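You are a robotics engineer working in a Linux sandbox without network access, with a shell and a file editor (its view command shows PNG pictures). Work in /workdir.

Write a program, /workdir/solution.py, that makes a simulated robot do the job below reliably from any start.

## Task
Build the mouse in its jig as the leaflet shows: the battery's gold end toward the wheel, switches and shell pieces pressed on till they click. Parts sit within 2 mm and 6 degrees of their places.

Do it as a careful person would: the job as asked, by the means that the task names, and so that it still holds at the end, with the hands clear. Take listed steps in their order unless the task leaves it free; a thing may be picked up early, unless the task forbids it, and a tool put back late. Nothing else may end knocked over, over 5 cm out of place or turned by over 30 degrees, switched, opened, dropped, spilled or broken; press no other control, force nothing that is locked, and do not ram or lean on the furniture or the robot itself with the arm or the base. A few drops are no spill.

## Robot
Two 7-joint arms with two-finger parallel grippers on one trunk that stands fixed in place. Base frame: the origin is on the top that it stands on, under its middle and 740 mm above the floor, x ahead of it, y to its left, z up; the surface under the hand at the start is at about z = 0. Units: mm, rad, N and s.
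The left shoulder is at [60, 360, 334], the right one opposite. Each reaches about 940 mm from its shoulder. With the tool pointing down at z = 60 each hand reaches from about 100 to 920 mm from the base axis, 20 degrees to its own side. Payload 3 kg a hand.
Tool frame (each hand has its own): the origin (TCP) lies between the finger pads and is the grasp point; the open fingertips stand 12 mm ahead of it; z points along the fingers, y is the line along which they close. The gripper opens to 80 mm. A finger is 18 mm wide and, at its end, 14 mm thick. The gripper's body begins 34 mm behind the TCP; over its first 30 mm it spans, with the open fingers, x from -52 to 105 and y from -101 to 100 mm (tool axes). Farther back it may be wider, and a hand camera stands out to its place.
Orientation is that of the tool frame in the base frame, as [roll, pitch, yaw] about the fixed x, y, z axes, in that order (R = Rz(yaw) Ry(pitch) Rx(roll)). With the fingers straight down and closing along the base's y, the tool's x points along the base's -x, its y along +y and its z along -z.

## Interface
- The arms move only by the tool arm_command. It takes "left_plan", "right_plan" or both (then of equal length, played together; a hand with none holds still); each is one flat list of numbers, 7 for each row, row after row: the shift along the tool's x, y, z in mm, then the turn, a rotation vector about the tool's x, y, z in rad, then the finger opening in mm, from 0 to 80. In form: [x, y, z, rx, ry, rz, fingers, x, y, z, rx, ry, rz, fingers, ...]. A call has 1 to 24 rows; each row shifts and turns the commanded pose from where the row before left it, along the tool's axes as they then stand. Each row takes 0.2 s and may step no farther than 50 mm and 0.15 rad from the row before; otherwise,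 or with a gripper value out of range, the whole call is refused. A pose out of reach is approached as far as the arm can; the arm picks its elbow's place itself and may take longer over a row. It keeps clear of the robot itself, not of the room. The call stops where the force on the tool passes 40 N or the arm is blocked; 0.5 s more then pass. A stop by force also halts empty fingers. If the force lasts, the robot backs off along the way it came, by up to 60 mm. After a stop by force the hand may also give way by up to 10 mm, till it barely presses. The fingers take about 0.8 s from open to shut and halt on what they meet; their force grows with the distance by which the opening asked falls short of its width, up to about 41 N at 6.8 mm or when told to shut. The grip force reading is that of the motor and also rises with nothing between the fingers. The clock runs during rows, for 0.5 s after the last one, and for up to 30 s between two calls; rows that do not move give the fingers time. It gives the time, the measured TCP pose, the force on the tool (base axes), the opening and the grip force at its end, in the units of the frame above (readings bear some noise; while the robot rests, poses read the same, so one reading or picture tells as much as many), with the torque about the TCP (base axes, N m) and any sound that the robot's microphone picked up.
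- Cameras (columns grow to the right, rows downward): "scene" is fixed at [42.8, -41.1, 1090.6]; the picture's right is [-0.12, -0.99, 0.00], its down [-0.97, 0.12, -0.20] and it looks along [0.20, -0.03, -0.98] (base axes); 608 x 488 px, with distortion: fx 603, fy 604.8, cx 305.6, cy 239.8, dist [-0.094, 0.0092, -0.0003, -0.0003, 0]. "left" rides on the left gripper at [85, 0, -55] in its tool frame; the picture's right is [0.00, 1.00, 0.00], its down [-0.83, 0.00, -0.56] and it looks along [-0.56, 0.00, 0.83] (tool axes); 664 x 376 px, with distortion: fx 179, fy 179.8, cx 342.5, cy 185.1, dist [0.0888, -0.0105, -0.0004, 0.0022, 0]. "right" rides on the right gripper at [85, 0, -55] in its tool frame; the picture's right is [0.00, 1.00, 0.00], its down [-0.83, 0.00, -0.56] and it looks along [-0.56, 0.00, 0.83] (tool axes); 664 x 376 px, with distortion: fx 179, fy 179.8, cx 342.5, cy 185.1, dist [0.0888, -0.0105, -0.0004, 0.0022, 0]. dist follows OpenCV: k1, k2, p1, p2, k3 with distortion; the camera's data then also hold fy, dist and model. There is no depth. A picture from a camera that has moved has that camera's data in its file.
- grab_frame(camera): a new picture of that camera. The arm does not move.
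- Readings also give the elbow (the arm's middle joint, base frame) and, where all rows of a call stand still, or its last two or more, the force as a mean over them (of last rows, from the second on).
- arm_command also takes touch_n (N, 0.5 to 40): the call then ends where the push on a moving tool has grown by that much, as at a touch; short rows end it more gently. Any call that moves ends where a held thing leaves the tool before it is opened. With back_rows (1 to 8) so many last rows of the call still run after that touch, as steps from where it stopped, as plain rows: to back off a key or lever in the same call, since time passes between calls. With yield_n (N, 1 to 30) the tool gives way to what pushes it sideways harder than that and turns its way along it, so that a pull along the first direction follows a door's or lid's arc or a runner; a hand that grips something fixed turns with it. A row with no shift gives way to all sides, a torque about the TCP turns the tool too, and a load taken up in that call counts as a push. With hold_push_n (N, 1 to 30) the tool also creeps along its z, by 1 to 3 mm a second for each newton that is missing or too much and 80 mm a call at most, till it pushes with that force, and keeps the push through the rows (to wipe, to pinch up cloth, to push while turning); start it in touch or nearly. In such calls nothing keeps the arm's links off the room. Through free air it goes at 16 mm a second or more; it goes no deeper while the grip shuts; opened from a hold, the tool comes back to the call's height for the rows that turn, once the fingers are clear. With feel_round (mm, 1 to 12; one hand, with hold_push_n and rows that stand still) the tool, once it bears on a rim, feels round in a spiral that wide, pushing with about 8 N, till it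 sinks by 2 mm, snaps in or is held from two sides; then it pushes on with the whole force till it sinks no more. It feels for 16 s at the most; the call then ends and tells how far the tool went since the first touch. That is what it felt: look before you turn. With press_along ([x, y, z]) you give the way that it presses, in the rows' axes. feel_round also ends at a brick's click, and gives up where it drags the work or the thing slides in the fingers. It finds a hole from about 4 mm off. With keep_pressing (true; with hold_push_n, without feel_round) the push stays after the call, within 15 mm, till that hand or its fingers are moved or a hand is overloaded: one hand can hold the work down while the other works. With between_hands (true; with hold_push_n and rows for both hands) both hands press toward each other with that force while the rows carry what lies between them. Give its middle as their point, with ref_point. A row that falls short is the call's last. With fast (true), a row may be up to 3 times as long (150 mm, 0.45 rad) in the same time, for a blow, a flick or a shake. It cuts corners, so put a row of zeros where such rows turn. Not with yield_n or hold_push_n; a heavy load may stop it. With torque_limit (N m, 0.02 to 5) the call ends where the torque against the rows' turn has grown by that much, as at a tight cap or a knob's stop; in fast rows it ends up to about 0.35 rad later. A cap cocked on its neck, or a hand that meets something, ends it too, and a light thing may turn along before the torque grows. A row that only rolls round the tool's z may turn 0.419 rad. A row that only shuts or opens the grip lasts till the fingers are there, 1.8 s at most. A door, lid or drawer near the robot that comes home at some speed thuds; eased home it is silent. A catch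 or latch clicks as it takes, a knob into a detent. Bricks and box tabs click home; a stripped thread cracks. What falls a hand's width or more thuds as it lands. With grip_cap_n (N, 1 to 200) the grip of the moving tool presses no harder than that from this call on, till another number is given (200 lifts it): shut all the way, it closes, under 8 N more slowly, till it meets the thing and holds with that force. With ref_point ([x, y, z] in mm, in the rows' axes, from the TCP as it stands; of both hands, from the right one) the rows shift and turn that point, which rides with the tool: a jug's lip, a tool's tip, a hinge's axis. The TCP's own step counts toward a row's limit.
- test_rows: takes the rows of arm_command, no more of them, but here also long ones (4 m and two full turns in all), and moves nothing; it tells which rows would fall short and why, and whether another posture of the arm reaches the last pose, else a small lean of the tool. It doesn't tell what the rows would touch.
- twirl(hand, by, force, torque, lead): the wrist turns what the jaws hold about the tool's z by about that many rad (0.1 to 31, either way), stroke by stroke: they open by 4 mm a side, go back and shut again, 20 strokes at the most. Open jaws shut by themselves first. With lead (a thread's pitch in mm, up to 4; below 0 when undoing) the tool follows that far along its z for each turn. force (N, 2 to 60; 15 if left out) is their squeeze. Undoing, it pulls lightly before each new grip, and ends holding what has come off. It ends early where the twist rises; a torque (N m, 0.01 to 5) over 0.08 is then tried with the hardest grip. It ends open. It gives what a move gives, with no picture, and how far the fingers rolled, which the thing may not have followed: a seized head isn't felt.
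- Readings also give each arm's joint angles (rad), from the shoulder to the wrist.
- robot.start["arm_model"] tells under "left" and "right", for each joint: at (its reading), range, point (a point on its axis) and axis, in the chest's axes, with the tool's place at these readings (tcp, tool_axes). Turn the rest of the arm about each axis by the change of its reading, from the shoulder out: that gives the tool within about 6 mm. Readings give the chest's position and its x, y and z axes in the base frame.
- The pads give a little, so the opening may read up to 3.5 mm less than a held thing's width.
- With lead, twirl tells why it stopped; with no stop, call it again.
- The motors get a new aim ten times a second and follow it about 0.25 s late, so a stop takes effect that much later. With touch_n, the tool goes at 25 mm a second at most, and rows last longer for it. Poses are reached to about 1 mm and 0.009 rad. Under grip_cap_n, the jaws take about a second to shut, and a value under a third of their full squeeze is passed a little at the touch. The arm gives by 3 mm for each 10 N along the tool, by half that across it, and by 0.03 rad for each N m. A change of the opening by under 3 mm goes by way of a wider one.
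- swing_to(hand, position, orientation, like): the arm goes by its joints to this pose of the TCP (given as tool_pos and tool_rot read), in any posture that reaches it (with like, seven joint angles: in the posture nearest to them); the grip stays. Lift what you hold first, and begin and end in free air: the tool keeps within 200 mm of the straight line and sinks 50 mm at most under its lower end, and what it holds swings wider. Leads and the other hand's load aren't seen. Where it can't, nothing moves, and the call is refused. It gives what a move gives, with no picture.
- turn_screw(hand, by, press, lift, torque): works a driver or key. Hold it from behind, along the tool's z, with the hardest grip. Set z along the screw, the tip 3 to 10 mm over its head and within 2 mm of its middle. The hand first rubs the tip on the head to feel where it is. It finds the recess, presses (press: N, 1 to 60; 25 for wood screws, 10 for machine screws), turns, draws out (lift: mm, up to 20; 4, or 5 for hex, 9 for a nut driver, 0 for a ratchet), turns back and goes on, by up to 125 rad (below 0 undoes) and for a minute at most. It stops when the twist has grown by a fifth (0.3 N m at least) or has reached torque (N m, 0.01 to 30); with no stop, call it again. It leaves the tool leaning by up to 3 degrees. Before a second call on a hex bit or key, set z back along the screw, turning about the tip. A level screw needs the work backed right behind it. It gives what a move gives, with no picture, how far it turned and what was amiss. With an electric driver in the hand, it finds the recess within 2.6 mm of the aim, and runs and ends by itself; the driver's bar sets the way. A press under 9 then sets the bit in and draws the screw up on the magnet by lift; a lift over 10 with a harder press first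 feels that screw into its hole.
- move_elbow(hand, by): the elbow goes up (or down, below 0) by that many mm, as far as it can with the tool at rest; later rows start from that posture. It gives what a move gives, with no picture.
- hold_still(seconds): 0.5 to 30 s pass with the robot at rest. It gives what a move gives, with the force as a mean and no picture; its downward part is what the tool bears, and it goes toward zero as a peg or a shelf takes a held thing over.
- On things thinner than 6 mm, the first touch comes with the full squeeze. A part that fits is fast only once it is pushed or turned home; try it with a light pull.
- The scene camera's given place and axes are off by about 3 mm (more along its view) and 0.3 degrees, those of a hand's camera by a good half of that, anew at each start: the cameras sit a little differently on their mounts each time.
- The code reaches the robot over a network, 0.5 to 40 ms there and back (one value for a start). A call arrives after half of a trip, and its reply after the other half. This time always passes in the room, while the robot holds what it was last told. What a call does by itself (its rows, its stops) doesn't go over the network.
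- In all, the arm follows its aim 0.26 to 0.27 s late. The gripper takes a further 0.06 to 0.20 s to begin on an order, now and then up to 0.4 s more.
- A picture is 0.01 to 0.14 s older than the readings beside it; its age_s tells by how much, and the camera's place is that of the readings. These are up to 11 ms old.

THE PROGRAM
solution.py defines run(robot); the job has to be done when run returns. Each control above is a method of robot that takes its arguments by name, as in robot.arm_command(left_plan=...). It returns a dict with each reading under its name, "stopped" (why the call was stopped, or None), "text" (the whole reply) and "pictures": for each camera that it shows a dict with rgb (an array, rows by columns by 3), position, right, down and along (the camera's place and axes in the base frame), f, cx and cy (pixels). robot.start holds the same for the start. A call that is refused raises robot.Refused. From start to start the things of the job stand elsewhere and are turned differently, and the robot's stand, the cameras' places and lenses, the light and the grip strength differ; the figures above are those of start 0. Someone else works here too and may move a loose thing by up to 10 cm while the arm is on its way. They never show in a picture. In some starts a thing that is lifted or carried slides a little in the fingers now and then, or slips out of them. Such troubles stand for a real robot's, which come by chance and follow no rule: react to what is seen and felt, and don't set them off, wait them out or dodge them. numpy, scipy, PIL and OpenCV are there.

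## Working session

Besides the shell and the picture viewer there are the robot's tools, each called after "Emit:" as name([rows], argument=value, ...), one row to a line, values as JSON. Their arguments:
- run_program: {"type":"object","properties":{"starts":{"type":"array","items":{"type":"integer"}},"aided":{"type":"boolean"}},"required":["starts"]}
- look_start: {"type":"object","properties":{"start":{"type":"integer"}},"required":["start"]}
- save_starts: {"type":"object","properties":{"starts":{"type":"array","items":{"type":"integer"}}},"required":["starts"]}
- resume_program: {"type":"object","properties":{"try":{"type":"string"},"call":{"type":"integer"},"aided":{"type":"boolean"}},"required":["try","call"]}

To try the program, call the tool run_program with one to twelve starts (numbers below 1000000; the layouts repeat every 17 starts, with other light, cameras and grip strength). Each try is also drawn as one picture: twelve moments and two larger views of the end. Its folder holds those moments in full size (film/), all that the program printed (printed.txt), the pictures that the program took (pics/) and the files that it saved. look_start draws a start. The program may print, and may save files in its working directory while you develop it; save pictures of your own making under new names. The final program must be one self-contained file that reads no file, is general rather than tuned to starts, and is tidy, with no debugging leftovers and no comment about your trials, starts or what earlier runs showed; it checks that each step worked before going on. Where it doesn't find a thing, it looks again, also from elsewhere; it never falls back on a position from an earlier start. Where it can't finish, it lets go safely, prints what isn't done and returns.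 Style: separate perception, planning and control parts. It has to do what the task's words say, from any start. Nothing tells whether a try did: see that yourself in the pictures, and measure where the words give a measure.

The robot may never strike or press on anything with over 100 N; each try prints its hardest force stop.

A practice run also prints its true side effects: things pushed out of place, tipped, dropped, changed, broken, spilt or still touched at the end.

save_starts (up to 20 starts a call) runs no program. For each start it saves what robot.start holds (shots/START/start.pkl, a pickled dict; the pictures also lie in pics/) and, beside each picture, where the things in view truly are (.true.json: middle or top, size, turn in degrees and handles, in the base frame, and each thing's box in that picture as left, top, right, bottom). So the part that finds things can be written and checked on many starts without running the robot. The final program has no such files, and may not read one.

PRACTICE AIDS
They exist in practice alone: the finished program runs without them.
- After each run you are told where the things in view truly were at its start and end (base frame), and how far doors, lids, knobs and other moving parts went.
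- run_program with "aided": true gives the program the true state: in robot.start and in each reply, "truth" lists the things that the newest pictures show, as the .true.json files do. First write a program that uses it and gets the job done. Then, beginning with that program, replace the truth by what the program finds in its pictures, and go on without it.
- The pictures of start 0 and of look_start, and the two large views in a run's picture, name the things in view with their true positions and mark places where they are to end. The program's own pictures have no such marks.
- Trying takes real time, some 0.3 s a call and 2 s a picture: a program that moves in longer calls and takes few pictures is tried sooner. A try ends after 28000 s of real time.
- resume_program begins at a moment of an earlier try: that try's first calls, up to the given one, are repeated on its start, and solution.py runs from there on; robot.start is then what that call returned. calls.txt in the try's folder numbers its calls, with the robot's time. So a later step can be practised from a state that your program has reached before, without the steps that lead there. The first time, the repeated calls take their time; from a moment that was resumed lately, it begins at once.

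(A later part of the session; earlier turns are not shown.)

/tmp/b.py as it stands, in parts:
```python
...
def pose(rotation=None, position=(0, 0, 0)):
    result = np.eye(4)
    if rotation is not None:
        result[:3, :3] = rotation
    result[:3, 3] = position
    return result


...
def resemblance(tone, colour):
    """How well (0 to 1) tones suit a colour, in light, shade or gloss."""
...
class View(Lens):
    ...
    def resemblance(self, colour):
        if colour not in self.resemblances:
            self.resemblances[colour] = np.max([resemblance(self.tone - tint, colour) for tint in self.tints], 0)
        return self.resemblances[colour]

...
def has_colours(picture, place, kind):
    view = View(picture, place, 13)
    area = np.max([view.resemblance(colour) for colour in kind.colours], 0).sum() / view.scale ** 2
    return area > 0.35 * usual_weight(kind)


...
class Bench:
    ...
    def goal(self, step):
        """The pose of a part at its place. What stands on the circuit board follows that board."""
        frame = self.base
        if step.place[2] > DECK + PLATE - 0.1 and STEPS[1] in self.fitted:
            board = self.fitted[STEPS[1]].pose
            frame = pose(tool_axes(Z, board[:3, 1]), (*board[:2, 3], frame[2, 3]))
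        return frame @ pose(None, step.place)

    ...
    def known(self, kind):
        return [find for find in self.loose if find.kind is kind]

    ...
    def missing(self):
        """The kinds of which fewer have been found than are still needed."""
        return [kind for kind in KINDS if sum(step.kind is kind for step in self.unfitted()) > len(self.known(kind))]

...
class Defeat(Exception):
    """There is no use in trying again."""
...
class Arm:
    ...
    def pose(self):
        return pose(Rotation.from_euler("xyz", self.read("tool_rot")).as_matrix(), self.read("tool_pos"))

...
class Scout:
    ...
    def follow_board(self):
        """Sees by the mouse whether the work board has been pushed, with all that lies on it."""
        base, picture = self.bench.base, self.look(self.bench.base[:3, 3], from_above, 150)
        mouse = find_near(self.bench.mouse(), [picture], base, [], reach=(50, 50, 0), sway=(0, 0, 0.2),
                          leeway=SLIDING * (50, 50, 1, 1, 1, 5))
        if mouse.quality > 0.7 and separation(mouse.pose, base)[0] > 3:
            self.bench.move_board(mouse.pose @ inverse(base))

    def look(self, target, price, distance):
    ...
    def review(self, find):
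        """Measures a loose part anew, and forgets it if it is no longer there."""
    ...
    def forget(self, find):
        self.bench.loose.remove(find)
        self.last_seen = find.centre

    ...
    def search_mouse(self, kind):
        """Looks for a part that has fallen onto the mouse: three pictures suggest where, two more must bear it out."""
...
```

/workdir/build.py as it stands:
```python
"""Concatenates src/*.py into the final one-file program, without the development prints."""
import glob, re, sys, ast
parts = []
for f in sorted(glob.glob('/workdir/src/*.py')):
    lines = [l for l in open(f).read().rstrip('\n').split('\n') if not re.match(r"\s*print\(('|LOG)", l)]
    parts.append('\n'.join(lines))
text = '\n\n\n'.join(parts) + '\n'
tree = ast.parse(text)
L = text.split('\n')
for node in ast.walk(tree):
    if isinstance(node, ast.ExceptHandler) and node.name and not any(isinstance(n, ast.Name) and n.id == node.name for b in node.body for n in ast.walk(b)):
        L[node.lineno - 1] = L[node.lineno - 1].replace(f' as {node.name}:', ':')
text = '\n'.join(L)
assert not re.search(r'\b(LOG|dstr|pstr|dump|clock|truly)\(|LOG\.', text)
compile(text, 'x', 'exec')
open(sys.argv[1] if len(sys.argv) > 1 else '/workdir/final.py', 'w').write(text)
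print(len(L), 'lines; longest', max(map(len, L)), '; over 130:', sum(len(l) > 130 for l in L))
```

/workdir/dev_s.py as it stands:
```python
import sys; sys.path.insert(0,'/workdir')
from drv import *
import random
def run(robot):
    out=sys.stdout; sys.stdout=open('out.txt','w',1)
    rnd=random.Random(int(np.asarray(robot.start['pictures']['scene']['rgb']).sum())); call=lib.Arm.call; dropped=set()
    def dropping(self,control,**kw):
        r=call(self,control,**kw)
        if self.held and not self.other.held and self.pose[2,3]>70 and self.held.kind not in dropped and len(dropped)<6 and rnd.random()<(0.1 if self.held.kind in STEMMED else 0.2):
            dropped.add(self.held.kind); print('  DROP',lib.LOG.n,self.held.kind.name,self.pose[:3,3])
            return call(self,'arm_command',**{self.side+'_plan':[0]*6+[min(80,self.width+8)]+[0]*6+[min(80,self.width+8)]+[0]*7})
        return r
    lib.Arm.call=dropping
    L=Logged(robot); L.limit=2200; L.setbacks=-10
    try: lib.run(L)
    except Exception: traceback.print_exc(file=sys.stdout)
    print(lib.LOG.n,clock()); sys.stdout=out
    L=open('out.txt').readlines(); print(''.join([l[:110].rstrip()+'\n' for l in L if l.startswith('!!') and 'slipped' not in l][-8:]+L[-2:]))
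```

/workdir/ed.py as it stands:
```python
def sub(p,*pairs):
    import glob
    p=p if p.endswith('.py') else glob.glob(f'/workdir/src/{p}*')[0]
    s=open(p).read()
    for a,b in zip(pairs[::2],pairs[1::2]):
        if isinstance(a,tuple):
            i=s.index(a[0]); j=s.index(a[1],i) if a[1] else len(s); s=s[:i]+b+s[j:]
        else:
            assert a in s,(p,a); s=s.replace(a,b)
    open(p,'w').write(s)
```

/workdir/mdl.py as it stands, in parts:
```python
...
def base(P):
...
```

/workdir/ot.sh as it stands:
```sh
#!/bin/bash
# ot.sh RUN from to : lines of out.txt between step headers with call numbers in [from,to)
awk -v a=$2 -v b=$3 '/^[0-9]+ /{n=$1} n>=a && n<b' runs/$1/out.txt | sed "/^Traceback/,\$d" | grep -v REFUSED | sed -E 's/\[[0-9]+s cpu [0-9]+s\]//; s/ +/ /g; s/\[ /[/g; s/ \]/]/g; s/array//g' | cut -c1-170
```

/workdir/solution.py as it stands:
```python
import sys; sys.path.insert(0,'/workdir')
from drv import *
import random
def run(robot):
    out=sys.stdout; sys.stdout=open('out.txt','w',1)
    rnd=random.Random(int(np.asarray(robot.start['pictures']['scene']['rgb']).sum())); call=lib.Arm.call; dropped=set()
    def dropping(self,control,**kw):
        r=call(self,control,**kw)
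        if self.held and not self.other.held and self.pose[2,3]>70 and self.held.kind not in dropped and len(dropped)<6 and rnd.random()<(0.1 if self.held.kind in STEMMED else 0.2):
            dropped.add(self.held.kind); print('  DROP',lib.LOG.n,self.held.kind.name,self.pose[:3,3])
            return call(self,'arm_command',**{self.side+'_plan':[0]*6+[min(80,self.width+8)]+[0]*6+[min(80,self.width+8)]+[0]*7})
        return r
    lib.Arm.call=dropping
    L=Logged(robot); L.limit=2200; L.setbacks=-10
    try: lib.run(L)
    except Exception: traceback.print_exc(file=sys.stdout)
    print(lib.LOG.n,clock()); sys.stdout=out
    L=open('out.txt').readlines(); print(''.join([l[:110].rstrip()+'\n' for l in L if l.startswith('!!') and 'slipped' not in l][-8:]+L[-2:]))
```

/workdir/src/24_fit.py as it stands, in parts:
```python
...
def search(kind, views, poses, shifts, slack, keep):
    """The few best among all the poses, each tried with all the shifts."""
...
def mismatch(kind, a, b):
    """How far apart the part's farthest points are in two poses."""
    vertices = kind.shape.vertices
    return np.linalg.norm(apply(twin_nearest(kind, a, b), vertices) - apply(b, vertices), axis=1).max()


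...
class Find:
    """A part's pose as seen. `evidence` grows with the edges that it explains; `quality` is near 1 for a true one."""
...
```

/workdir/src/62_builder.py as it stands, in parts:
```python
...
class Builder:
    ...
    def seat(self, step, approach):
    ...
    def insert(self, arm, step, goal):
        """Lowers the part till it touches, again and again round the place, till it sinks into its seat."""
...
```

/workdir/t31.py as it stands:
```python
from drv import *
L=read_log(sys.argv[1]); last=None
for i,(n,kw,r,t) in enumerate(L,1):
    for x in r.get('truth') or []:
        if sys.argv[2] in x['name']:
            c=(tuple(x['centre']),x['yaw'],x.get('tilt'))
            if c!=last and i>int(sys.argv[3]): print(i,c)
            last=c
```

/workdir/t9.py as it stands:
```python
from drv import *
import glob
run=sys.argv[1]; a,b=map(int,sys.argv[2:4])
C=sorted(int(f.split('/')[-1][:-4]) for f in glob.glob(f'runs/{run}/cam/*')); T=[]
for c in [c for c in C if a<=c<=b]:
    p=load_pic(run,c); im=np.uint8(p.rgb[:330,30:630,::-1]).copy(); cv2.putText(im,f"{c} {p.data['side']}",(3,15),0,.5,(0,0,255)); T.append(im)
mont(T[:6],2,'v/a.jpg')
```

Emit:
run_program(starts=[139,140,141,142,143,145], aided=true)

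```text
start 139: the program ran to its end; ended at 3649 s after 2204 calls; force stops 0; side effects: none; picture: runs/043_start139/film.png
truly, at the start (base frame, mm): sensor lens middle [462.0, 46.0, 20.0], turned 119.0 degrees; mouse circuit board middle [320.0, -258.0, 21.0], turned -138.0 degrees; steel weight middle [339.0, -372.0, 19.0], turned -82.0 degrees; steel weight middle [417.0, -91.0, 19.0], turned -157.0 degrees; scroll wheel middle [305.0, 0.0, 26.0], turned -90.0 degrees; mouse battery middle [455.0, -37.0, 19.0], turned 172.0 degrees; red microswitch middle [449.0, -216.0, 17.0], turned 116.0 degrees; red microswitch middle [460.0, 95.0, 17.0], turned 63.0 degrees; nose strip middle [385.0, -79.0, 16.0], turned -163.0 degrees; orange speed key middle [236.0, -343.0, 16.0], turned -124.0 degrees; left mouse button middle [159.0, 59.0, 8.0], turned -126.0 degrees; right mouse button middle [148.0, -225.0, 8.0], turned 146.0 degrees; teal palm cover middle [438.0, 145.0, 28.0], turned 92.0 degrees; mouse leaflet middle [626.0, -91.0, 133.0], turned -89.0 degrees; brown work board middle [350.0, -85.0, 15.0], turned -90.0 degrees; grey mouse base middle [300.0, -85.0, 19.0], turned -90.0 degrees
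truly, at the end (base frame, mm): sensor lens middle [312.0, -84.0, 22.0], turned 88.0 degrees; mouse circuit board middle [326.0, -84.0, 30.0], turned -92.0 degrees; steel weight middle [339.0, -371.0, 19.0], turned -82.0 degrees; steel weight middle [417.0, -90.0, 19.0], turned -157.0 degrees; scroll wheel middle [334.0, -85.0, 37.0], turned -92.0 degrees; mouse battery middle [276.0, -83.0, 21.0], turned -92.0 degrees; red microswitch middle [338.0, -72.0, 27.0], turned 88.0 degrees; red microswitch middle [337.0, -97.0, 27.0], turned 85.0 degrees; nose strip middle [385.0, -78.0, 16.0], turned -164.0 degrees; orange speed key middle [236.0, -342.0, 16.0], turned -124.0 degrees; left mouse button middle [159.0, 59.0, 8.0], turned -126.0 degrees; right mouse button middle [148.0, -225.0, 8.0], turned 146.0 degrees; teal palm cover middle [438.0, 146.0, 28.0], turned 92.0 degrees; grey mouse base middle [301.0, -84.0, 19.0], turned -92.0 degrees; brown work board middle [350.0, -84.0, 15.0], turned -90.0 degrees
!! 1141 there is no room to grasp it
!! 2185 there is no room to grasp it
KeyError: 'dev limit'
2201 [3313s cpu 899s 753M]

start 140: the program ran to its end; ended at 1943 s after 1159 calls; force stops 0; side effects: none; picture: runs/043_start140/film.png
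truly, at the start (base frame, mm): sensor lens middle [232.0, 169.0, 20.0], turned 102.0 degrees; mouse circuit board middle [136.0, 118.0, 21.0], turned 49.0 degrees; scroll wheel middle [255.0, 0.0, 26.0], turned -90.0 degrees; mouse battery middle [348.0, -244.0, 19.0], turned -155.0 degrees; nose strip middle [97.0, -111.0, 4.0], turned 28.0 degrees; left mouse button middle [370.0, 121.0, 20.0], turned -16.0 degrees; right mouse button middle [132.0, -5.0, 11.0], turned 11.0 degrees; teal palm cover middle [378.0, -165.0, 28.0], turned -60.0 degrees; mouse leaflet middle [581.0, -117.0, 133.0], turned -89.0 degrees
truly, at the end (base frame, mm): mouse circuit board middle [276.0, -84.0, 30.0], turned -89.0 degrees; scroll wheel middle [284.0, -84.0, 37.0], turned -89.0 degrees; red microswitch middle [288.0, -97.0, 27.0], turned 90.0 degrees; nose strip middle [302.0, -84.0, 27.0], turned -89.0 degrees; orange speed key middle [264.0, -84.0, 37.0], turned -90.0 degrees; left mouse button middle [281.0, -68.0, 33.0], turned -89.0 degrees; right mouse button middle [281.0, -101.0, 33.0], turned -90.0 degrees; teal palm cover middle [225.0, -85.0, 33.0], turned -89.0 degrees
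!! 981 there is no room to grasp it
The mouse is built.
1154 [1770s cpu 323s 568M]

start 141: the program ran to its end; ended at 1966 s after 1294 calls; force stops 0; side effects: none; picture: runs/043_start141/film.png
truly, at the start (base frame, mm): sensor lens middle [215.0, 77.0, 20.0], turned -73.0 degrees; mouse circuit board middle [467.0, -107.0, 21.0], turned -29.0 degrees; steel weight middle [237.0, 15.0, 19.0], turned 23.0 degrees; steel weight middle [248.0, 70.0, 19.0], turned 147.0 degrees; scroll wheel middle [305.0, 50.0, 26.0], turned -90.0 degrees; mouse battery middle [402.0, -214.0, 19.0], turned 10.0 degrees; nose strip middle [453.0, -23.0, 16.0], turned 94.0 degrees; orange speed key middle [447.0, 43.0, 16.0], turned 63.0 degrees; left mouse button middle [352.0, 166.0, 28.0], turned -28.0 degrees; right mouse button middle [139.0, -170.0, 8.0], turned -11.0 degrees; teal palm cover middle [387.0, 264.0, 28.0], turned 34.0 degrees; mouse leaflet middle [624.0, -32.0, 133.0], turned -89.0 degrees
truly, at the end (base frame, mm): sensor lens middle [311.0, -35.0, 22.0], turned -89.0 degrees; mouse circuit board middle [326.0, -35.0, 30.0], turned -89.0 degrees; steel weight middle [275.0, -18.0, 22.0], turned 12.0 degrees; steel weight middle [441.0, -82.0, 19.0], turned 76.0 degrees; scroll wheel middle [334.0, -34.0, 37.0], turned -88.0 degrees; mouse battery middle [275.0, -35.0, 21.0], turned -89.0 degrees; red microswitch middle [337.0, -22.0, 27.0], turned -88.0 degrees; red microswitch middle [337.0, -47.0, 27.0], turned -89.0 degrees; nose strip middle [453.0, -23.0, 16.0], turned 94.0 degrees; orange speed key middle [447.0, 43.0, 16.0], turned 63.0 degrees; left mouse button middle [352.0, 166.0, 28.0], turned -28.0 degrees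; right mouse button middle [139.0, -170.0, 8.0], turned -11.0 degrees; teal palm cover middle [387.0, 264.0, 28.0], turned 34.0 degrees
!! 613 it did not go into its seat
!! 701 it did not go into its seat
!! 787 it did not go into its seat
!! 868 it did not go into its seat
!! 955 it did not go into its seat
!! 1016 it did not go into its seat
!! 1098 it did not go into its seat
!! 1186 it did not go into its seat
  laid 1277 [441. -82.  13.] [ 0.26  0.31 -6.86] [ 0.2  0.  -0.1] [ 0. -0.  1.]
1281 [2000s cpu 211s 509M]

start 142: the program ran to its end; ended at 2130 s after 1359 calls; force stops 0; side effects: none; picture: runs/043_start142/film.png
truly, at the start (base frame, mm): sensor lens middle [180.0, -44.0, 8.0], turned 83.0 degrees; mouse circuit board middle [193.0, -96.0, 21.0], turned -60.0 degrees; steel weight middle [239.0, -282.0, 19.0], turned -117.0 degrees; steel weight middle [463.0, -159.0, 19.0], turned -78.0 degrees; scroll wheel middle [305.0, 50.0, 26.0], turned -90.0 degrees; mouse battery middle [462.0, -205.0, 19.0], turned -7.0 degrees; red microswitch middle [326.0, 138.0, 17.0], turned -80.0 degrees; red microswitch middle [414.0, 170.0, 17.0], turned 96.0 degrees; nose strip middle [182.0, -279.0, 4.0], turned 176.0 degrees; orange speed key middle [146.0, -169.0, 2.0], turned -163.0 degrees; left mouse button middle [380.0, -184.0, 20.0], turned 93.0 degrees; right mouse button middle [209.0, -258.0, 20.0], turned 77.0 degrees; teal palm cover middle [233.0, 259.0, 28.0], turned -162.0 degrees; mouse leaflet middle [625.0, -35.0, 133.0], turned -90.0 degrees; brown work board middle [350.0, -35.0, 15.0], turned -90.0 degrees
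truly, at the end (base frame, mm): scroll wheel middle [334.0, -35.0, 37.0], turned -90.0 degrees; nose strip middle [352.0, -35.0, 27.0], turned -90.0 degrees; orange speed key middle [313.0, -34.0, 37.0], turned -90.0 degrees; left mouse button middle [331.0, -18.0, 33.0], turned -90.0 degrees; right mouse button middle [331.0, -51.0, 33.0], turned -91.0 degrees; teal palm cover middle [275.0, -34.0, 33.0], turned -90.0 degrees
The mouse is built.
1351 [1978s cpu 277s 559M]

start 143: the program ran to its end; ended at 1083 s after 674 calls; force stops 0; side effects: none; picture: runs/043_start143/film.png
truly, at the start (base frame, mm): sensor lens middle [399.0, -112.0, 20.0], turned 22.0 degrees; mouse circuit board middle [147.0, 111.0, 9.0], turned 57.0 degrees; steel weight middle [404.0, -276.0, 19.0], turned -179.0 degrees; steel weight middle [438.0, -191.0, 19.0], turned -94.0 degrees; scroll wheel middle [305.0, 50.0, 26.0], turned -90.0 degrees; mouse battery middle [145.0, -188.0, 7.0], turned 170.0 degrees; red microswitch middle [192.0, -25.0, 17.0], turned -97.0 degrees; red microswitch middle [74.0, 53.0, 5.0], turned 124.0 degrees; nose strip middle [388.0, -172.0, 16.0], turned -63.0 degrees; orange speed key middle [224.0, -195.0, 16.0], turned 105.0 degrees; left mouse button middle [464.0, 53.0, 20.0], turned -59.0 degrees; right mouse button middle [431.0, -73.0, 20.0], turned 3.0 degrees; teal palm cover middle [229.0, 163.0, 29.0], turned 10.0 degrees; mouse leaflet middle [625.0, -35.0, 133.0], turned -90.0 degrees; brown work board middle [350.0, -35.0, 15.0], turned -90.0 degrees; grey mouse base middle [300.0, -35.0, 19.0], turned -90.0 degrees
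truly, at the end (base frame, mm): sensor lens middle [311.0, -35.0, 22.0], turned 89.0 degrees; mouse circuit board middle [326.0, -36.0, 30.0], turned -91.0 degrees; steel weight middle [404.0, -276.0, 19.0], turned -179.0 degrees; steel weight middle [438.0, -191.0, 19.0], turned -94.0 degrees; scroll wheel middle [305.0, 50.0, 26.0], turned -90.0 degrees; mouse battery middle [145.0, -188.0, 7.0], turned 170.0 degrees; red microswitch middle [263.0, -20.0, 23.0], turned -89.0 degrees; red microswitch middle [337.0, -23.0, 27.0], turned 90.0 degrees; nose strip middle [388.0, -172.0, 16.0], turned -63.0 degrees; orange speed key middle [224.0, -195.0, 16.0], turned 105.0 degrees; left mouse button middle [464.0, 53.0, 20.0], turned -59.0 degrees; right mouse button middle [431.0, -73.0, 20.0], turned 3.0 degrees; teal palm cover middle [229.0, 163.0, 29.0], turned 10.0 degrees
Stopped at the switch: it was not found. Not fitted: switch, wheel, battery, weight, weight, speed key, nose strip, left button, right button, palm cover.
671 [1126s cpu 278s 681M]

start 145: the program ran to its end; ended at 1793 s after 1080 calls; force stops 0; side effects: none; picture: runs/043_start145/film.png
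truly, at the start (base frame, mm): sensor lens middle [389.0, 213.0, 20.0], turned -22.0 degrees; mouse circuit board middle [442.0, 124.0, 21.0], turned 168.0 degrees; steel weight middle [421.0, -81.0, 19.0], turned -22.0 degrees; scroll wheel middle [305.0, 50.0, 26.0], turned -90.0 degrees; mouse battery middle [200.0, -94.0, 19.0], turned 119.0 degrees; nose strip middle [202.0, -202.0, 16.0], turned -115.0 degrees; orange speed key middle [154.0, -186.0, 2.0], turned -7.0 degrees; left mouse button middle [359.0, -188.0, 20.0], turned 130.0 degrees; right mouse button middle [204.0, -271.0, 20.0], turned -7.0 degrees; teal palm cover middle [258.0, 129.0, 29.0], turned -119.0 degrees; mouse leaflet middle [629.0, -59.0, 133.0], turned -90.0 degrees; brown work board middle [350.0, -35.0, 15.0], turned -90.0 degrees
truly, at the end (base frame, mm): scroll wheel middle [334.0, -36.0, 37.0], turned -90.0 degrees; nose strip middle [351.0, -35.0, 27.0], turned -90.0 degrees; orange speed key middle [313.0, -36.0, 37.0], turned -91.0 degrees; left mouse button middle [330.0, -19.0, 33.0], turned -90.0 degrees; right mouse button middle [330.0, -52.0, 33.0], turned -91.0 degrees; teal palm cover middle [274.0, -36.0, 33.0], turned -90.0 degrees
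!! 726 the other hand missed it
!! 812 it slid in the fingers
!! 834 it slid in the fingers
!! 856 it slid in the fingers
The mouse is built.
1077 [1676s cpu 246s 623M]
```

```bash
cd /workdir; grep -c DROP runs/043*/out.txt; sed -i 's/| grep -v REFUSED/| grep -v "REFUSED\\|plunger"/' ot.sh; grep -n "^[0-9]" runs/043_start139/out.txt | cut -c1-40 | tail -8;  ./ot.sh 043_start139 400 1000 | grep -v still | head -60
```

```text
runs/043_start139/out.txt:2
runs/043_start140/out.txt:6
runs/043_start141/out.txt:4
runs/043_start142/out.txt:6
runs/043_start143/out.txt:2
runs/043_start145/out.txt:4
55:207 switch  [290s cpu 49s 396M]
70:230 wheel  [318s cpu 53s 396M]
76:246 wheel  [338s cpu 58s 396M]
88:279 battery  [392s cpu 66s 396M]
94:290 battery  [411s cpu 69s 396M]
112:1142 battery  [1765s cpu 441s 575M]
133:2186 battery  [3295s cpu 895s 753M]
184:2201 [3313s cpu 899s 753M]
```

```bash
cd /workdir && ./ot.sh 043_start139 279 1200 | head -40; python t31.py 043_start139 battery 285 | head; python t9.py 043_start139 290 296; ./ot.sh 043_start141 500 702 | grep -v still | head -70
```

```text
279 battery [392s cpu 66s 396M]
 again 1.0 0.47 cost 2.5
 grasp left [0.43 0.02 0.35] [0.1 -0.1 -0.1] width 12.7 of 14.0 [-0.6 0.9 0.7] 0
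 held 1 [0.08 0.07 0.41] [0. 1.1 -0.4] 83 0.91 12.7
 DROP 289 battery [273.5 -84.3 110.]
!! 290 it slipped out of the fingers 
290 battery [411s cpu 69s 396M]
 board 292 [0.52 0.1 0.] [0. 0. -0.3] 1.39
 in mouse 412 [-0. -24. 10.] 1.02 0.84
 in mouse 537 [-1. -23. 10.] 1.02 0.88
 examined 633 [504. 120. 16.] 13 2 False None
 in mouse 691 [-2. -23. 11.] 0.98 0.9
 !! the right arm finds no free way [[-1.72 0.07 -0.55 2.75 0.54 1.3 -0.8]]
 examined 785 [505. 119. 16.] 18 2 False None
 examined 814 [418. 177. 16.] 10 2 False None
 in mouse 832 [-2. -24. 11.] 0.85 0.78
 examined 929 [504. 121. 16.] 15 2 False None
 in mouse 980 [-1. -22. 10.] 1.07 1.02
 examined 1115 [189. -217. 16.] 10 2 False None
 in mouse 1130 [-1. -23. 9.] 1.1 1.06
!! 1141 there is no room to grasp it 
1142 battery [1765s cpu 441s 575M]
 board 1144 [3.15 0.33 0.] [-0. 0. 0.4] 1.31
 examined 1239 [298. -291. 16.] 7 2 False None
 examined 1245 [504. 122. 16.] 10 2 False None
 examined 1253 [326. -371. 16.] 8 2 False ('weight', ([339.1, -371.7, 18.6]), 1.06)
 examined 1262 [236. -336. 19.] 19 2 False ('speed key', ([236.4, -343.3, 15.9]), 1.05)
 examined 1292 [484. -481. 16.] 7 2 False None
 in mouse 1310 [-1. -26. 10.] 1.0 0.88
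 examined 1413 [501. -458. 16.] 22 2 False None
 in mouse 1487 [-2. -26. 10.] 1.02 0.86
 examined 1603 [501. -458. 16.] 95 3 True None
 in mouse 1647 [-2. -26. 10.] 0.94 0.88
 examined 1749 [504. 122. 16.] 13 2 False None
 examined 1782 [5. -61. 4.] 8 2 False None
 in mouse 1829 [-2. -26. 10.] 0.92 0.86
 examined 1977 [497. -516. 4.] 141 3 True None
 examined 1996 [208. -90. 16.] 9 2 False None
 in mouse 2016 [-2. -26. 10.] 0.97 0.86
 examined 2122 [505. 122. 16.] 16 2 False None
286 ((456.0, -37.0, 19.0), 172.0, 11)
287 ((435.0, -37.0, 100.0), 172.0, 11)
289 ((274.0, -84.0, 100.0), -90.0, 11)
290 ((275.0, -84.0, 21.0), -89.0, 11)
418 ((276.0, -83.0, 23.0), -90.0, 16)
419 ((277.0, -83.0, 22.0), -90.0, 25)
841 ((277.0, -84.0, 22.0), -90.0, 16)
987 ((277.0, -83.0, 21.0), -90.0, 10)
988 ((277.0, -84.0, 21.0), -90.0, 34)
1317 ((276.0, -82.0, 22.0), -92.0, 33)
525 battery [757s cpu 137s 509M]
 again 0.85 0.28 cost 2.2
 grasp left [0.33 0.19 -0.07] [0.1 -0.1 0.1] width 12.8 of 14.0 [-0.4 0.1 0.2] 0
 held 1 [0.18 0.13 0.38] [0. 1.9 -0.1] 85 0.78 12.8
 held 1 [0.33 -0.13 0.57] [-0. 1.3 0.7] 77 0.73 12.8
 hover 537 left [-0. -0.04 9.53] [-126.8 -126.8 -1.2]
 held 1 [0.7 -0.12 0.45] [-0. 1. 0.6] 93 0.86 12.8
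 poke [-0.04 1.09 4.41] 2 0 12.8
 tuck [-0.1 -2.8 0.1] [1.8 -1.5 0.4]
 base 549 [-0.37 -0.59 -0.05] [-0. 0. 0.] 1.53 placed [-0.2 -0.22 0.25] [0.3 0. 0.1] 0.91 true [-0.6 0.4 -0.8] yaw -90.0 tilt 11
549 weight [795s cpu 141s 509M]
 again 0.94 0.3 cost 3.4
 grasp right [0.03 -0.49 0.26] [-0.1 -0.1 -0.2] width 9.9 of 10.9 [0.3 0.2 0.2] 0
 held 1 [-0.09 0.11 -0.] [0.1 0.1 -0.] 24 1.01 9.9
 DROP 560 weight [275.3 -18.6 110.5]
!! 561 it slipped out of the fingers 
561 weight [813s cpu 146s 509M]
 board 563 [-0.14 0.13 -0.] [0. 0. -0.] 1.72
 again 0.96 0.19 cost 3.2
 grasp right [-0.03 -0.07 0.15] [-0.2 -0.1 -0.1] width 9.7 of 10.9 [-0.3 0.1 -0.3] 0
 held 1 [-0.11 0.03 -0.08] [0.1 0.1 0.] 20 0.82 9.7
 held 1 [-0.2 -0.13 -0.19] [-0.2 0. -0.] 22 0.92 9.7
 hover 575 right [-0. -0.01 15.15] [155.8 -89.9 0.3]
 held 1 [0.1 0.03 0.16] [0.3 0.3 0.] 20 0.85 9.7
 poke [-0.68 0.83 12.19] 2 0 9.7
 poke [-0.91 0.52 11.89] 2 0 9.7
 poke [-1.27 0.64 11.69] 2 0 9.7
 poke [-0.43 0.03 11.49] 2 0 9.7
 poke [-0.33 0.03 11.49] 2 0 9.7
 poke [-0.31 -0.02 11.59] 2 0 9.7
 poke [-0.01 -0.22 11.39] 2 0 9.7
 poke [0.43 -0.18 11.29] 2 0 9.7
 poke [0.97 0.64 11.09] 2 0 9.8
 poke [0.53 0.84 10.99] 2 0 9.9
 poke [0.98 0.74 9.99] 2 0 10.0
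 poke [-0.37 -0.17 5.49] 2 0 10.0
 poke [1.08 -0.31 5.99] 2 0 10.0
 poke [1.08 -0.01 5.99] 2 0 10.0
 poke [1.08 0.19 5.99] 2 0 10.0
 poke [0.28 0.09 5.89] 2 0 10.0
 poke [0.28 0.29 5.89] 2 0 10.0
 poke [-0.12 -0.41 5.89] 2 0 10.0
!! 613 it did not go into its seat 
614 weight [909s cpu 151s 509M]
 board 616 [0.28 -0.61 -0.] [0. 0. 0.4] 1.73
 held 3 [-1.74 -0.84 -3.41] [-0.1 23.7 -0.] 8 0.46 10.0
 held 2 [-0.11 0.77 -2.97] [-0.2 -18.8 0.1] 21 0.95 10.0
 grasp left [0.53 -0.09 0.39] [-0. -0.1 -0.] width 9.7 of 10.9 [-1. 3.6 0.8] 0
 held 3 [-1.32 0.07 2.6] [-0.3 -4.5 -0.] 24 1.1 9.7
 held 1 [-0.04 -0.06 -0.04] [0. -0.1 0.] 16 0.65 9.7
 hover 663 left [-2.58 4.42 -18.02] [-4.5 3. 119.9]
 held 1 [0.06 -0.02 0.08] [0. 0.1 -0.] 23 0.94 9.7
 poke [1.94 0.47 9.65] 2 0 10.0
 poke [-0.2 -0.03 9.47] 2 0 10.0
 poke [-0.21 0.22 9.22] 2 0 10.0
 poke [0.94 -0.35 9.35] 2 0 10.0
 poke [0.32 -0.03 9.38] 2 0 10.0
 poke [-0.16 -0.45 9.45] 2 0 10.0
 poke [-0.16 0.94 9.35] 2 0 10.0
 poke [0.94 0.84 9.05] 2 0 10.0
 poke [0.38 0.96 8.86] 2 0 10.0
 poke [0.04 0.55 9.05] 2 0 10.0
 poke [-0.22 -0.43 9.16] 2 0 10.0
 poke [0.62 -0.16 8.84] 2 0 10.0
 poke [-1.46 -0.28 9.15] 2 0 10.0
 poke [-0.28 0.32 9.04] 2 0 10.0
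 poke [-0.62 -0.53 9.06] 2 0 10.0
 poke [0.55 -0.92 9.05] 2 0 10.0
 poke [0.45 -0.02 9.05] 2 0 10.0
 poke [-0.68 -0.11 9.08] 2 0 10.0
```

View /workdir/v/a.jpg

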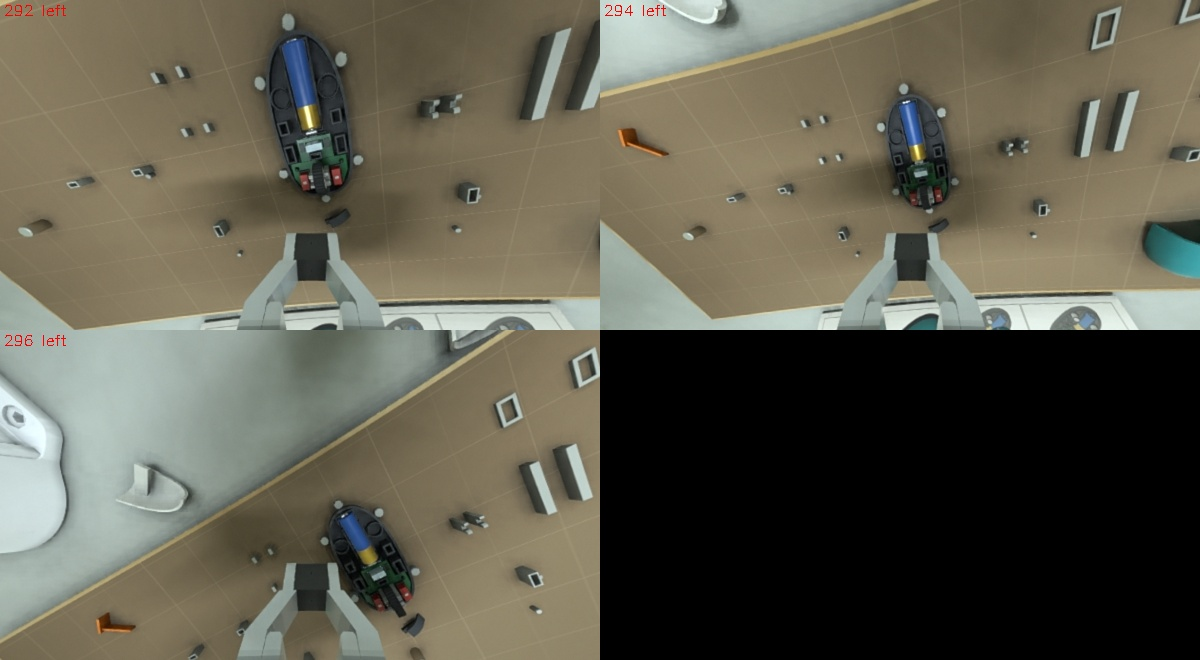

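```bash
cd /workdir && ./ot.sh 043_start143 200 702 | grep -v still | tail -42 | cut -c1-130; python t31.py 043_start141 weight 558 | awk '!s[$2$3$4]++' | head -8
```

```text
 grasp left [-0.23 0.17 0.42] [0.2 0. 0.1] width 11.9 of 12.7 [0. -0.2 0.6] 0
 DROP 245 switch [262. -30.7 110.]
!! 246 it slipped out of the fingers 
246 switch [371s cpu 61s 409M]
 board 248 [0.35 -0.06 0.] [-0. 0. 0.] 1.76
 in mouse 366 [0. -55. 7.] 0.24 -0.04
 in mouse 366 [-6. -63. 28.] 0.12 -0.14
 in mouse 366 [20. -31. 6.] 0.03 0.03
 in mouse 366 [11. -29. 19.] -0.11 -0.23
 in mouse 366 [25. -7. 7.] 0.29 -0.2
 in mouse 366 [19. -7. 19.] 0.02 -0.16
 in mouse 366 [-22. -5. 11.] 0.1 0.09
 in mouse 366 [-10. -10. 26.] 0.02 -0.15
 in mouse 366 [23. -6. 8.] 0.2 -0.02
 in mouse 366 [19. -7. 17.] 0.06 -0.16
 in mouse 366 [-31. 27. 8.] 0.1 -0.14
 in mouse 366 [-12. 32. 24.] 0.25 -0.09
 in mouse 366 [22. 15. 10.] 0.1 -0.06
 in mouse 366 [20. 14. 16.] -0.07 -0.21
 in mouse 366 [11. 35. 13.] -0.0 -0.08
 in mouse 366 [-12. 39. 18.] 0.76 0.3
 in mouse 366 [-12. 37. 15.] 0.99 0.46
 in mouse 366 [-12. 39. 18.] 0.73 0.22
 in mouse 366 [30. 35. 4.] 0.17 0.06
 in mouse 366 [7. 35. 21.] 0.11 0.03
 in mouse 366 [-4. 53. 10.] 0.23 -0.04
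 in mouse 366 [-6. 49. 20.] 0.09 -0.04
 examined 374 [222. -187. 19.] 159 2 False ('speed key', ([224.3, -194.3, 15.9]), 1.04)
 examined 380 [151. -184. 10.] 440 2 False ('battery', ([145. , -188. , 6.8]), 0.99)
 examined 386 [387. -172. 17.] 144 2 False ('nose strip', ([388.2, -172.3, 15.8]), 0.91)
 examined 391 [444. -197. 16.] 110 2 False ('weight', ([438. , -191.1, 18.4]), 1.15)
 examined 397 [398. -282. 17.] 94 2 False ('weight', ([404.4, -276.1, 18.4]), 1.07)
 examined 402 [457. 63. 25.] 1000 2 False ('left button', ([463.7, 53.1, 20.1]), 1.02)
 examined 408 [438. -93. 25.] 1298 2 False ('right button', ([431. , -73.3, 20.3]), 1.09)
 examined 414 [222. 143. 29.] 1838 2 False ('palm cover', ([228.4, 163.6, 28.3]), 1.2)
 examined 431 [429. -99. 16.] 9 2 False None
 !! the right arm finds no free way [[-1.77 -0.08 -0.54 2.94 0.22 0.78 -0.07]]
 examined 620 [193. -83. 16.] 9 2 False None
 examined 632 [191. -433. 16.] 14 2 False None
 examined 643 [58. 29. 4.] 9 2 False None
Stopped at the switch: it was not found. Not fitted: switch, wheel, battery, weight, weight, speed key, nose strip, left button, r
671 [1126s cpu 278s 681M]
559 ((299.0, 16.0, 97.0), 24.0, 0)
559 ((341.0, 75.0, 19.0), 148.0, 0)
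560 ((275.0, -18.0, 96.0), 4.0, 1)
561 ((275.0, -17.0, 22.0), 3.0, 0)
571 ((321.0, 75.0, 95.0), 148.0, 0)
575 ((275.0, -18.0, 38.0), 113.0, 0)
577 ((275.0, -17.0, 21.0), 3.0, 0)
577 ((276.0, -18.0, 35.0), 113.0, 0)
```

```bash
cd /workdir && python t9.py 043_start143 349 366; python t31.py 043_start143 switch 240 | awk '!s[$2$3$4]++' | head -8
```

```text
241 ((192.0, -25.0, 17.0), -97.0, 0)
241 ((337.0, -23.0, 27.0), 90.0, 0)
245 ((263.0, -25.0, 98.0), -96.0, 0)
246 ((263.0, -20.0, 23.0), -89.0, 80)
```

View /workdir/v/a.jpg

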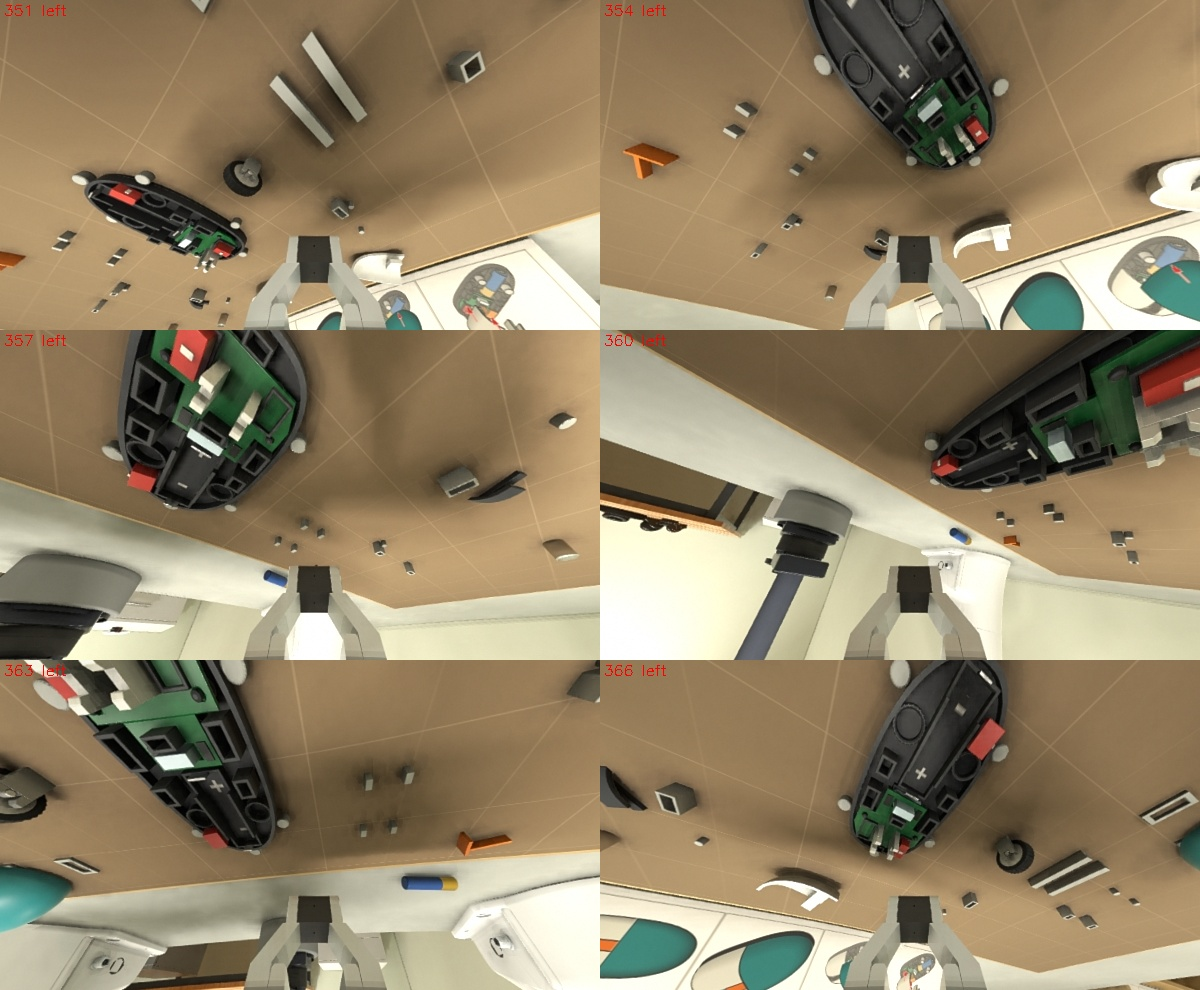

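```bash
cd /workdir && cat > e.py <<'EOF'
from ed import sub
sub('26','''    area = np.max([view.resemblance(colour) for colour in kind.colours], 0).sum() / view.scale ** 2
''','''    area = np.max([1 - view.seen] + [view.resemblance(colour) for colour in kind.colours], 0).sum() / view.scale ** 2
''','def has_colours(','def may_have_colours(')
sub('61','has_colours(','may_have_colours(','FAR = 180.0','MEDIUM = 150.0\nFAR = 180.0','from_above, 150)','from_above, MEDIUM)',
'''        pictures = [self.look(middle, from_above, CLOSE)]
        places''','''        pictures = [self.look(middle, from_above, MEDIUM)]
        places''','middle[None] + 20 * Z))','middle[None] + 20 * Z, distance=130))',
'marks=None, without=()):','marks=None, without=(), distance=CLOSE):','self.look(target, cost, CLOSE)','self.look(target, cost, distance)',
'''            return [sought] * (not self.bench.known(sought)) if sought else self.bench.missing()

        hunt =''','''            return [sought] * (len(self.bench.known(sought)) <= count) if sought else self.bench.missing()

        count = len(self.bench.known(sought))
        hunt =''',
('    def locate(self','    def survey_anew'),'''    def seek(self, kind):
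        """Looks ever more widely for one more part of a kind, and tells whether it was found."""
        count = len(self.bench.known(kind))
        searches = [lambda: self.search(kind, 560, 120), lambda: self.search(kind, 390),
                    self.survey_anew, lambda: self.search(kind, 560)]
        over_mouse = np.linalg.norm((self.last_seen - self.bench.base[:3, 3])[:2]) < 90
        searches.insert(1 if over_mouse else 2, lambda: self.search_mouse(kind))
        while searches and len(self.bench.known(kind)) <= count:
            searches.pop(0)()
        return len(self.bench.known(kind)) > count

    def locate(self, kind):
        """A loose part of this kind, seen from close by."""
        for _ in range(6):
            if not self.bench.known(kind) and not self.seek(kind):
                break
            find = self.bench.known(kind)[-1]
            if find.sure:
                return find
            self.review(find)
        raise Defeat("it was not found")

''')
sub('60','self.held = self.lost_at = None','self.held = self.lost = None',
'''                arm.held, arm.lost_at, self.aim = None, arm.pose[:3, 3], self.pose
''','''                arm.held, arm.lost, self.aim = None, Find(arm.held.kind, arm.pose @ arm.held.pose), self.pose
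''')
sub('62','''            if arm.lost_at is not None:
                self.scout.last_seen, arm.lost_at = arm.lost_at, None
''','','''        if self.unsettled:
            self.unsettled = False
            self.scout.follow_board()
''','''        if self.unsettled:
            self.take_stock(step)
''','''    def fit(self, step):''','''    def take_stock(self, step):
        """After a setback, sees where the board is and where a part has fallen, which may be into its own seat."""
        self.unsettled = False
        self.scout.follow_board()
        for arm in self.arms:
            lost, arm.lost = arm.lost, None
            if lost and not arm.other.held and lost.kind in self.bench.missing():
                self.scout.last_seen = lost.centre
                self.scout.seek(lost.kind)
                for find in self.bench.known(step.kind):
                    if mismatch(step.kind, find.pose, self.bench.goal(step)) < 4:
                        self.scout.forget(find)
                        self.placed.add(step)

    def fit(self, step):''')
EOF
python e.py; grep -n lost_at src/*; ./ot.sh 043_start140 860 1100 | grep -v still | head -60 | cut -c1-140
```

```text
874 left button [1349s cpu 270s 568M]
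 review 880 [0.44 1.28 -0.01] [-0.1 -0.1 -1.8] 0.94
 again 0.9 0.51 cost 5.1
 grasp right [0.42 -0.18 -0.25] [0. 0.1 0.1] width 9.0 of 10.0 [-0.5 0.7 0.7] 0
 DROP 890 left button [314.9 134.6 110.6]
!! 891 it slipped out of the fingers 
891 left button [1370s cpu 272s 568M]
 board 895 [-0.07 0.1 0.] [-0. 0. 0.1] 1.72
 examined 903 [340. 125. 25.] 1289 2 False ('left button', ([338.1, 122.8, 20.3]), 1.04)
 again 0.92 0.21 cost 5.5
 grasp right [0.26 0.2 -0.28] [-0.1 -0.1 0.2] width 9.1 of 10.0 [0.2 0. -0.2] 0
 held 3 [0.99 0. 1.36] [-3.8 -0.2 2.4] 85 0.92 9.1
 held 2 [-0.11 -0.17 0.12] [0.2 0.6 -0.6] 71 0.8 9.1
 grasp left [-0.29 -0.15 -0.23] [-0. -0.2 0.1] width 54.2 of 56.0 [0. -0.2 0.2] 0
 held 3 [-0.35 0.16 0.3] [0.3 0.3 -0.2] 95 0.79 54.2
 held 1 [0.02 0.05 0.18] [-0.3 0.3 0.1] 83 0.87 54.2
 hover 959 left [-21.66 32.55 22.59] [35.2 176.1 0.4]
 held 1 [0.14 0.07 0.18] [-0.3 0.1 0.2] 92 0.96 54.2
 poke [-0.31 -0.06 7.04] 4 0 54.2
 base 971 [-0.28 -0.85 -0.05] [-0. 0. 0.3] 1.47 placed [0.21 0.14 0.95] [-1.2 1. -0.3] 0.95 true [0.1 0.3 0.2] yaw -90.0 tilt 2
 press left button 975 [0.16 -0.52 1.49] [-0.2 0.1 -0.1] {'snaps': 5, 'pops': 0} [-32.47 19.78 45.04] [-0. 0. -1.]
 base 981 [0.26 0.09 -0.04] [-0. 0. 0.2] 1.54 placed [0. 0.01 -0.03] [-0.1 0.1 0.] 1.01 true [0.2 -0.3 0.2] yaw -90.0 tilt 0
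981 right button [1505s cpu 285s 568M]
!! 981 there is no room to grasp it 
982 right button [1519s cpu 294s 568M]
 board 984 [-0.32 0.26 0.] [0. -0. 0.] 1.62
 review 990 [-0.04 -0.04 -0.29] [-0.2 0.2 -0.] 0.89
 again 1.09 0.2 cost 2.5
 grasp left [-0.31 0.38 -0.16] [0.1 -0. 0.1] width 9.7 of 10.0 [-1. 0.4 1.4] 1.0
 laid 1002 [390. -25. 22.] [0.09 -0.21 -2.81] [0. 0.2 0.2] [1. 0.01 0.02]
 examined 1010 [390. -25. 22.] 1438 2 False ('right button', ([394.9, -26.3, 22.2]), 1.19)
 again 0.29 0.37 cost 3.7
 grasp left [-0.46 -0.19 0.33] [0. 0.2 -0.2] width 53.3 of 56.0 [-0.4 0.2 0.5] 0.2
 DROP 1023 right button [376.2 8. 149.9]
!! 1024 it slipped out of the fingers 
1024 right button [1573s cpu 302s 568M]
 board 1027 [-0.3 -0.08 0.] [0. 0. -0.1] 1.81
 examined 1034 [314. 41. 25.] 1022 2 False ('right button', ([310.8, 42.5, 20.2]), 1.06)
 again 0.93 0.11 cost 5.3
 grasp left [0.38 0.11 0.23] [0.1 0.1 -0.1] width 8.8 of 10.0 [0.3 0.4 0.7] 0
 held 3 [0.28 0.06 1.5] [4.7 -0.7 -1.2] 91 0.9 8.8
 held 2 [0.22 -0.24 -0.65] [-0.5 -0.5 0.7] 87 0.84 8.8
 grasp right [-0.27 -0.5 -0.14] [0.2 0.1 -0.1] width 54.1 of 56.0 [-0.7 -0.1 0.5] 0
 held 3 [0.02 -0.31 0.03] [-0.3 -1.2 -0.5] 123 0.89 54.2
 held 1 [-0.19 0.04 0.2] [0.4 0.7 0.1] 78 0.75 54.2
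 hover 1087 right [23.86 33.19 21.26] [173.1 33.4 -20.9]
 held 1 [-0. 0.03 0.22] [0.3 0.4 -0.] 84 0.82 54.2
 poke [0.18 -0.21 7.14] 5 0 54.2
 base 1101 [0.01 -0.13 -0.04] [-0. 0. 0.] 1.71 placed [0.45 0.19 0.36] [-1. 0.5 0.2] 0.89 true [0.2 0. -0.2] yaw -90.0 tilt 3
 press right button 1105 [0.31 -1.24 1.6] [0.1 -0.1 0.1] {'snaps': 6, 'pops': 0} [31.2 20.99 45.63] [-0. 0. -1.]
 base 1111 [-0.49 0.4 -0.05] [-0. 0. 0.6] 1.43 placed [0.38 -0.03 0.04] [0.2 -1.4 -0.1] 1.04 true [-0.3 0.1 0.1] yaw -90.0 tilt 0
```

```bash
cd /workdir && cat > e.py <<'EOF'
from ed import sub
sub('61','''        for _ in range(6):
            if not self.bench.known(kind) and''','''        for attempt in range(8):
            if not self.bench.known(kind) and''','''            self.review(find)
        raise Defeat''','''            self.review(find)
            if attempt and not self.bench.known(kind):
                self.bench.phantoms.append(find)
        raise Defeat''')
EOF
python e.py; sed -i 's/L.limit=2200/L.limit=1500/; s/len(dropped)<6/len(dropped)<4/; s/(0.1 if self.held.kind in STEMMED else 0.2)/(0.05 if self.held.kind in STEMMED else 0.1)/' dev_s.py; cp dev_s.py solution.py; python build.py /tmp/b.py; python lint.py /tmp/b.py 120
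```

```text
2986 lines; longest 120 ; over 130: 0
0 over 120
```

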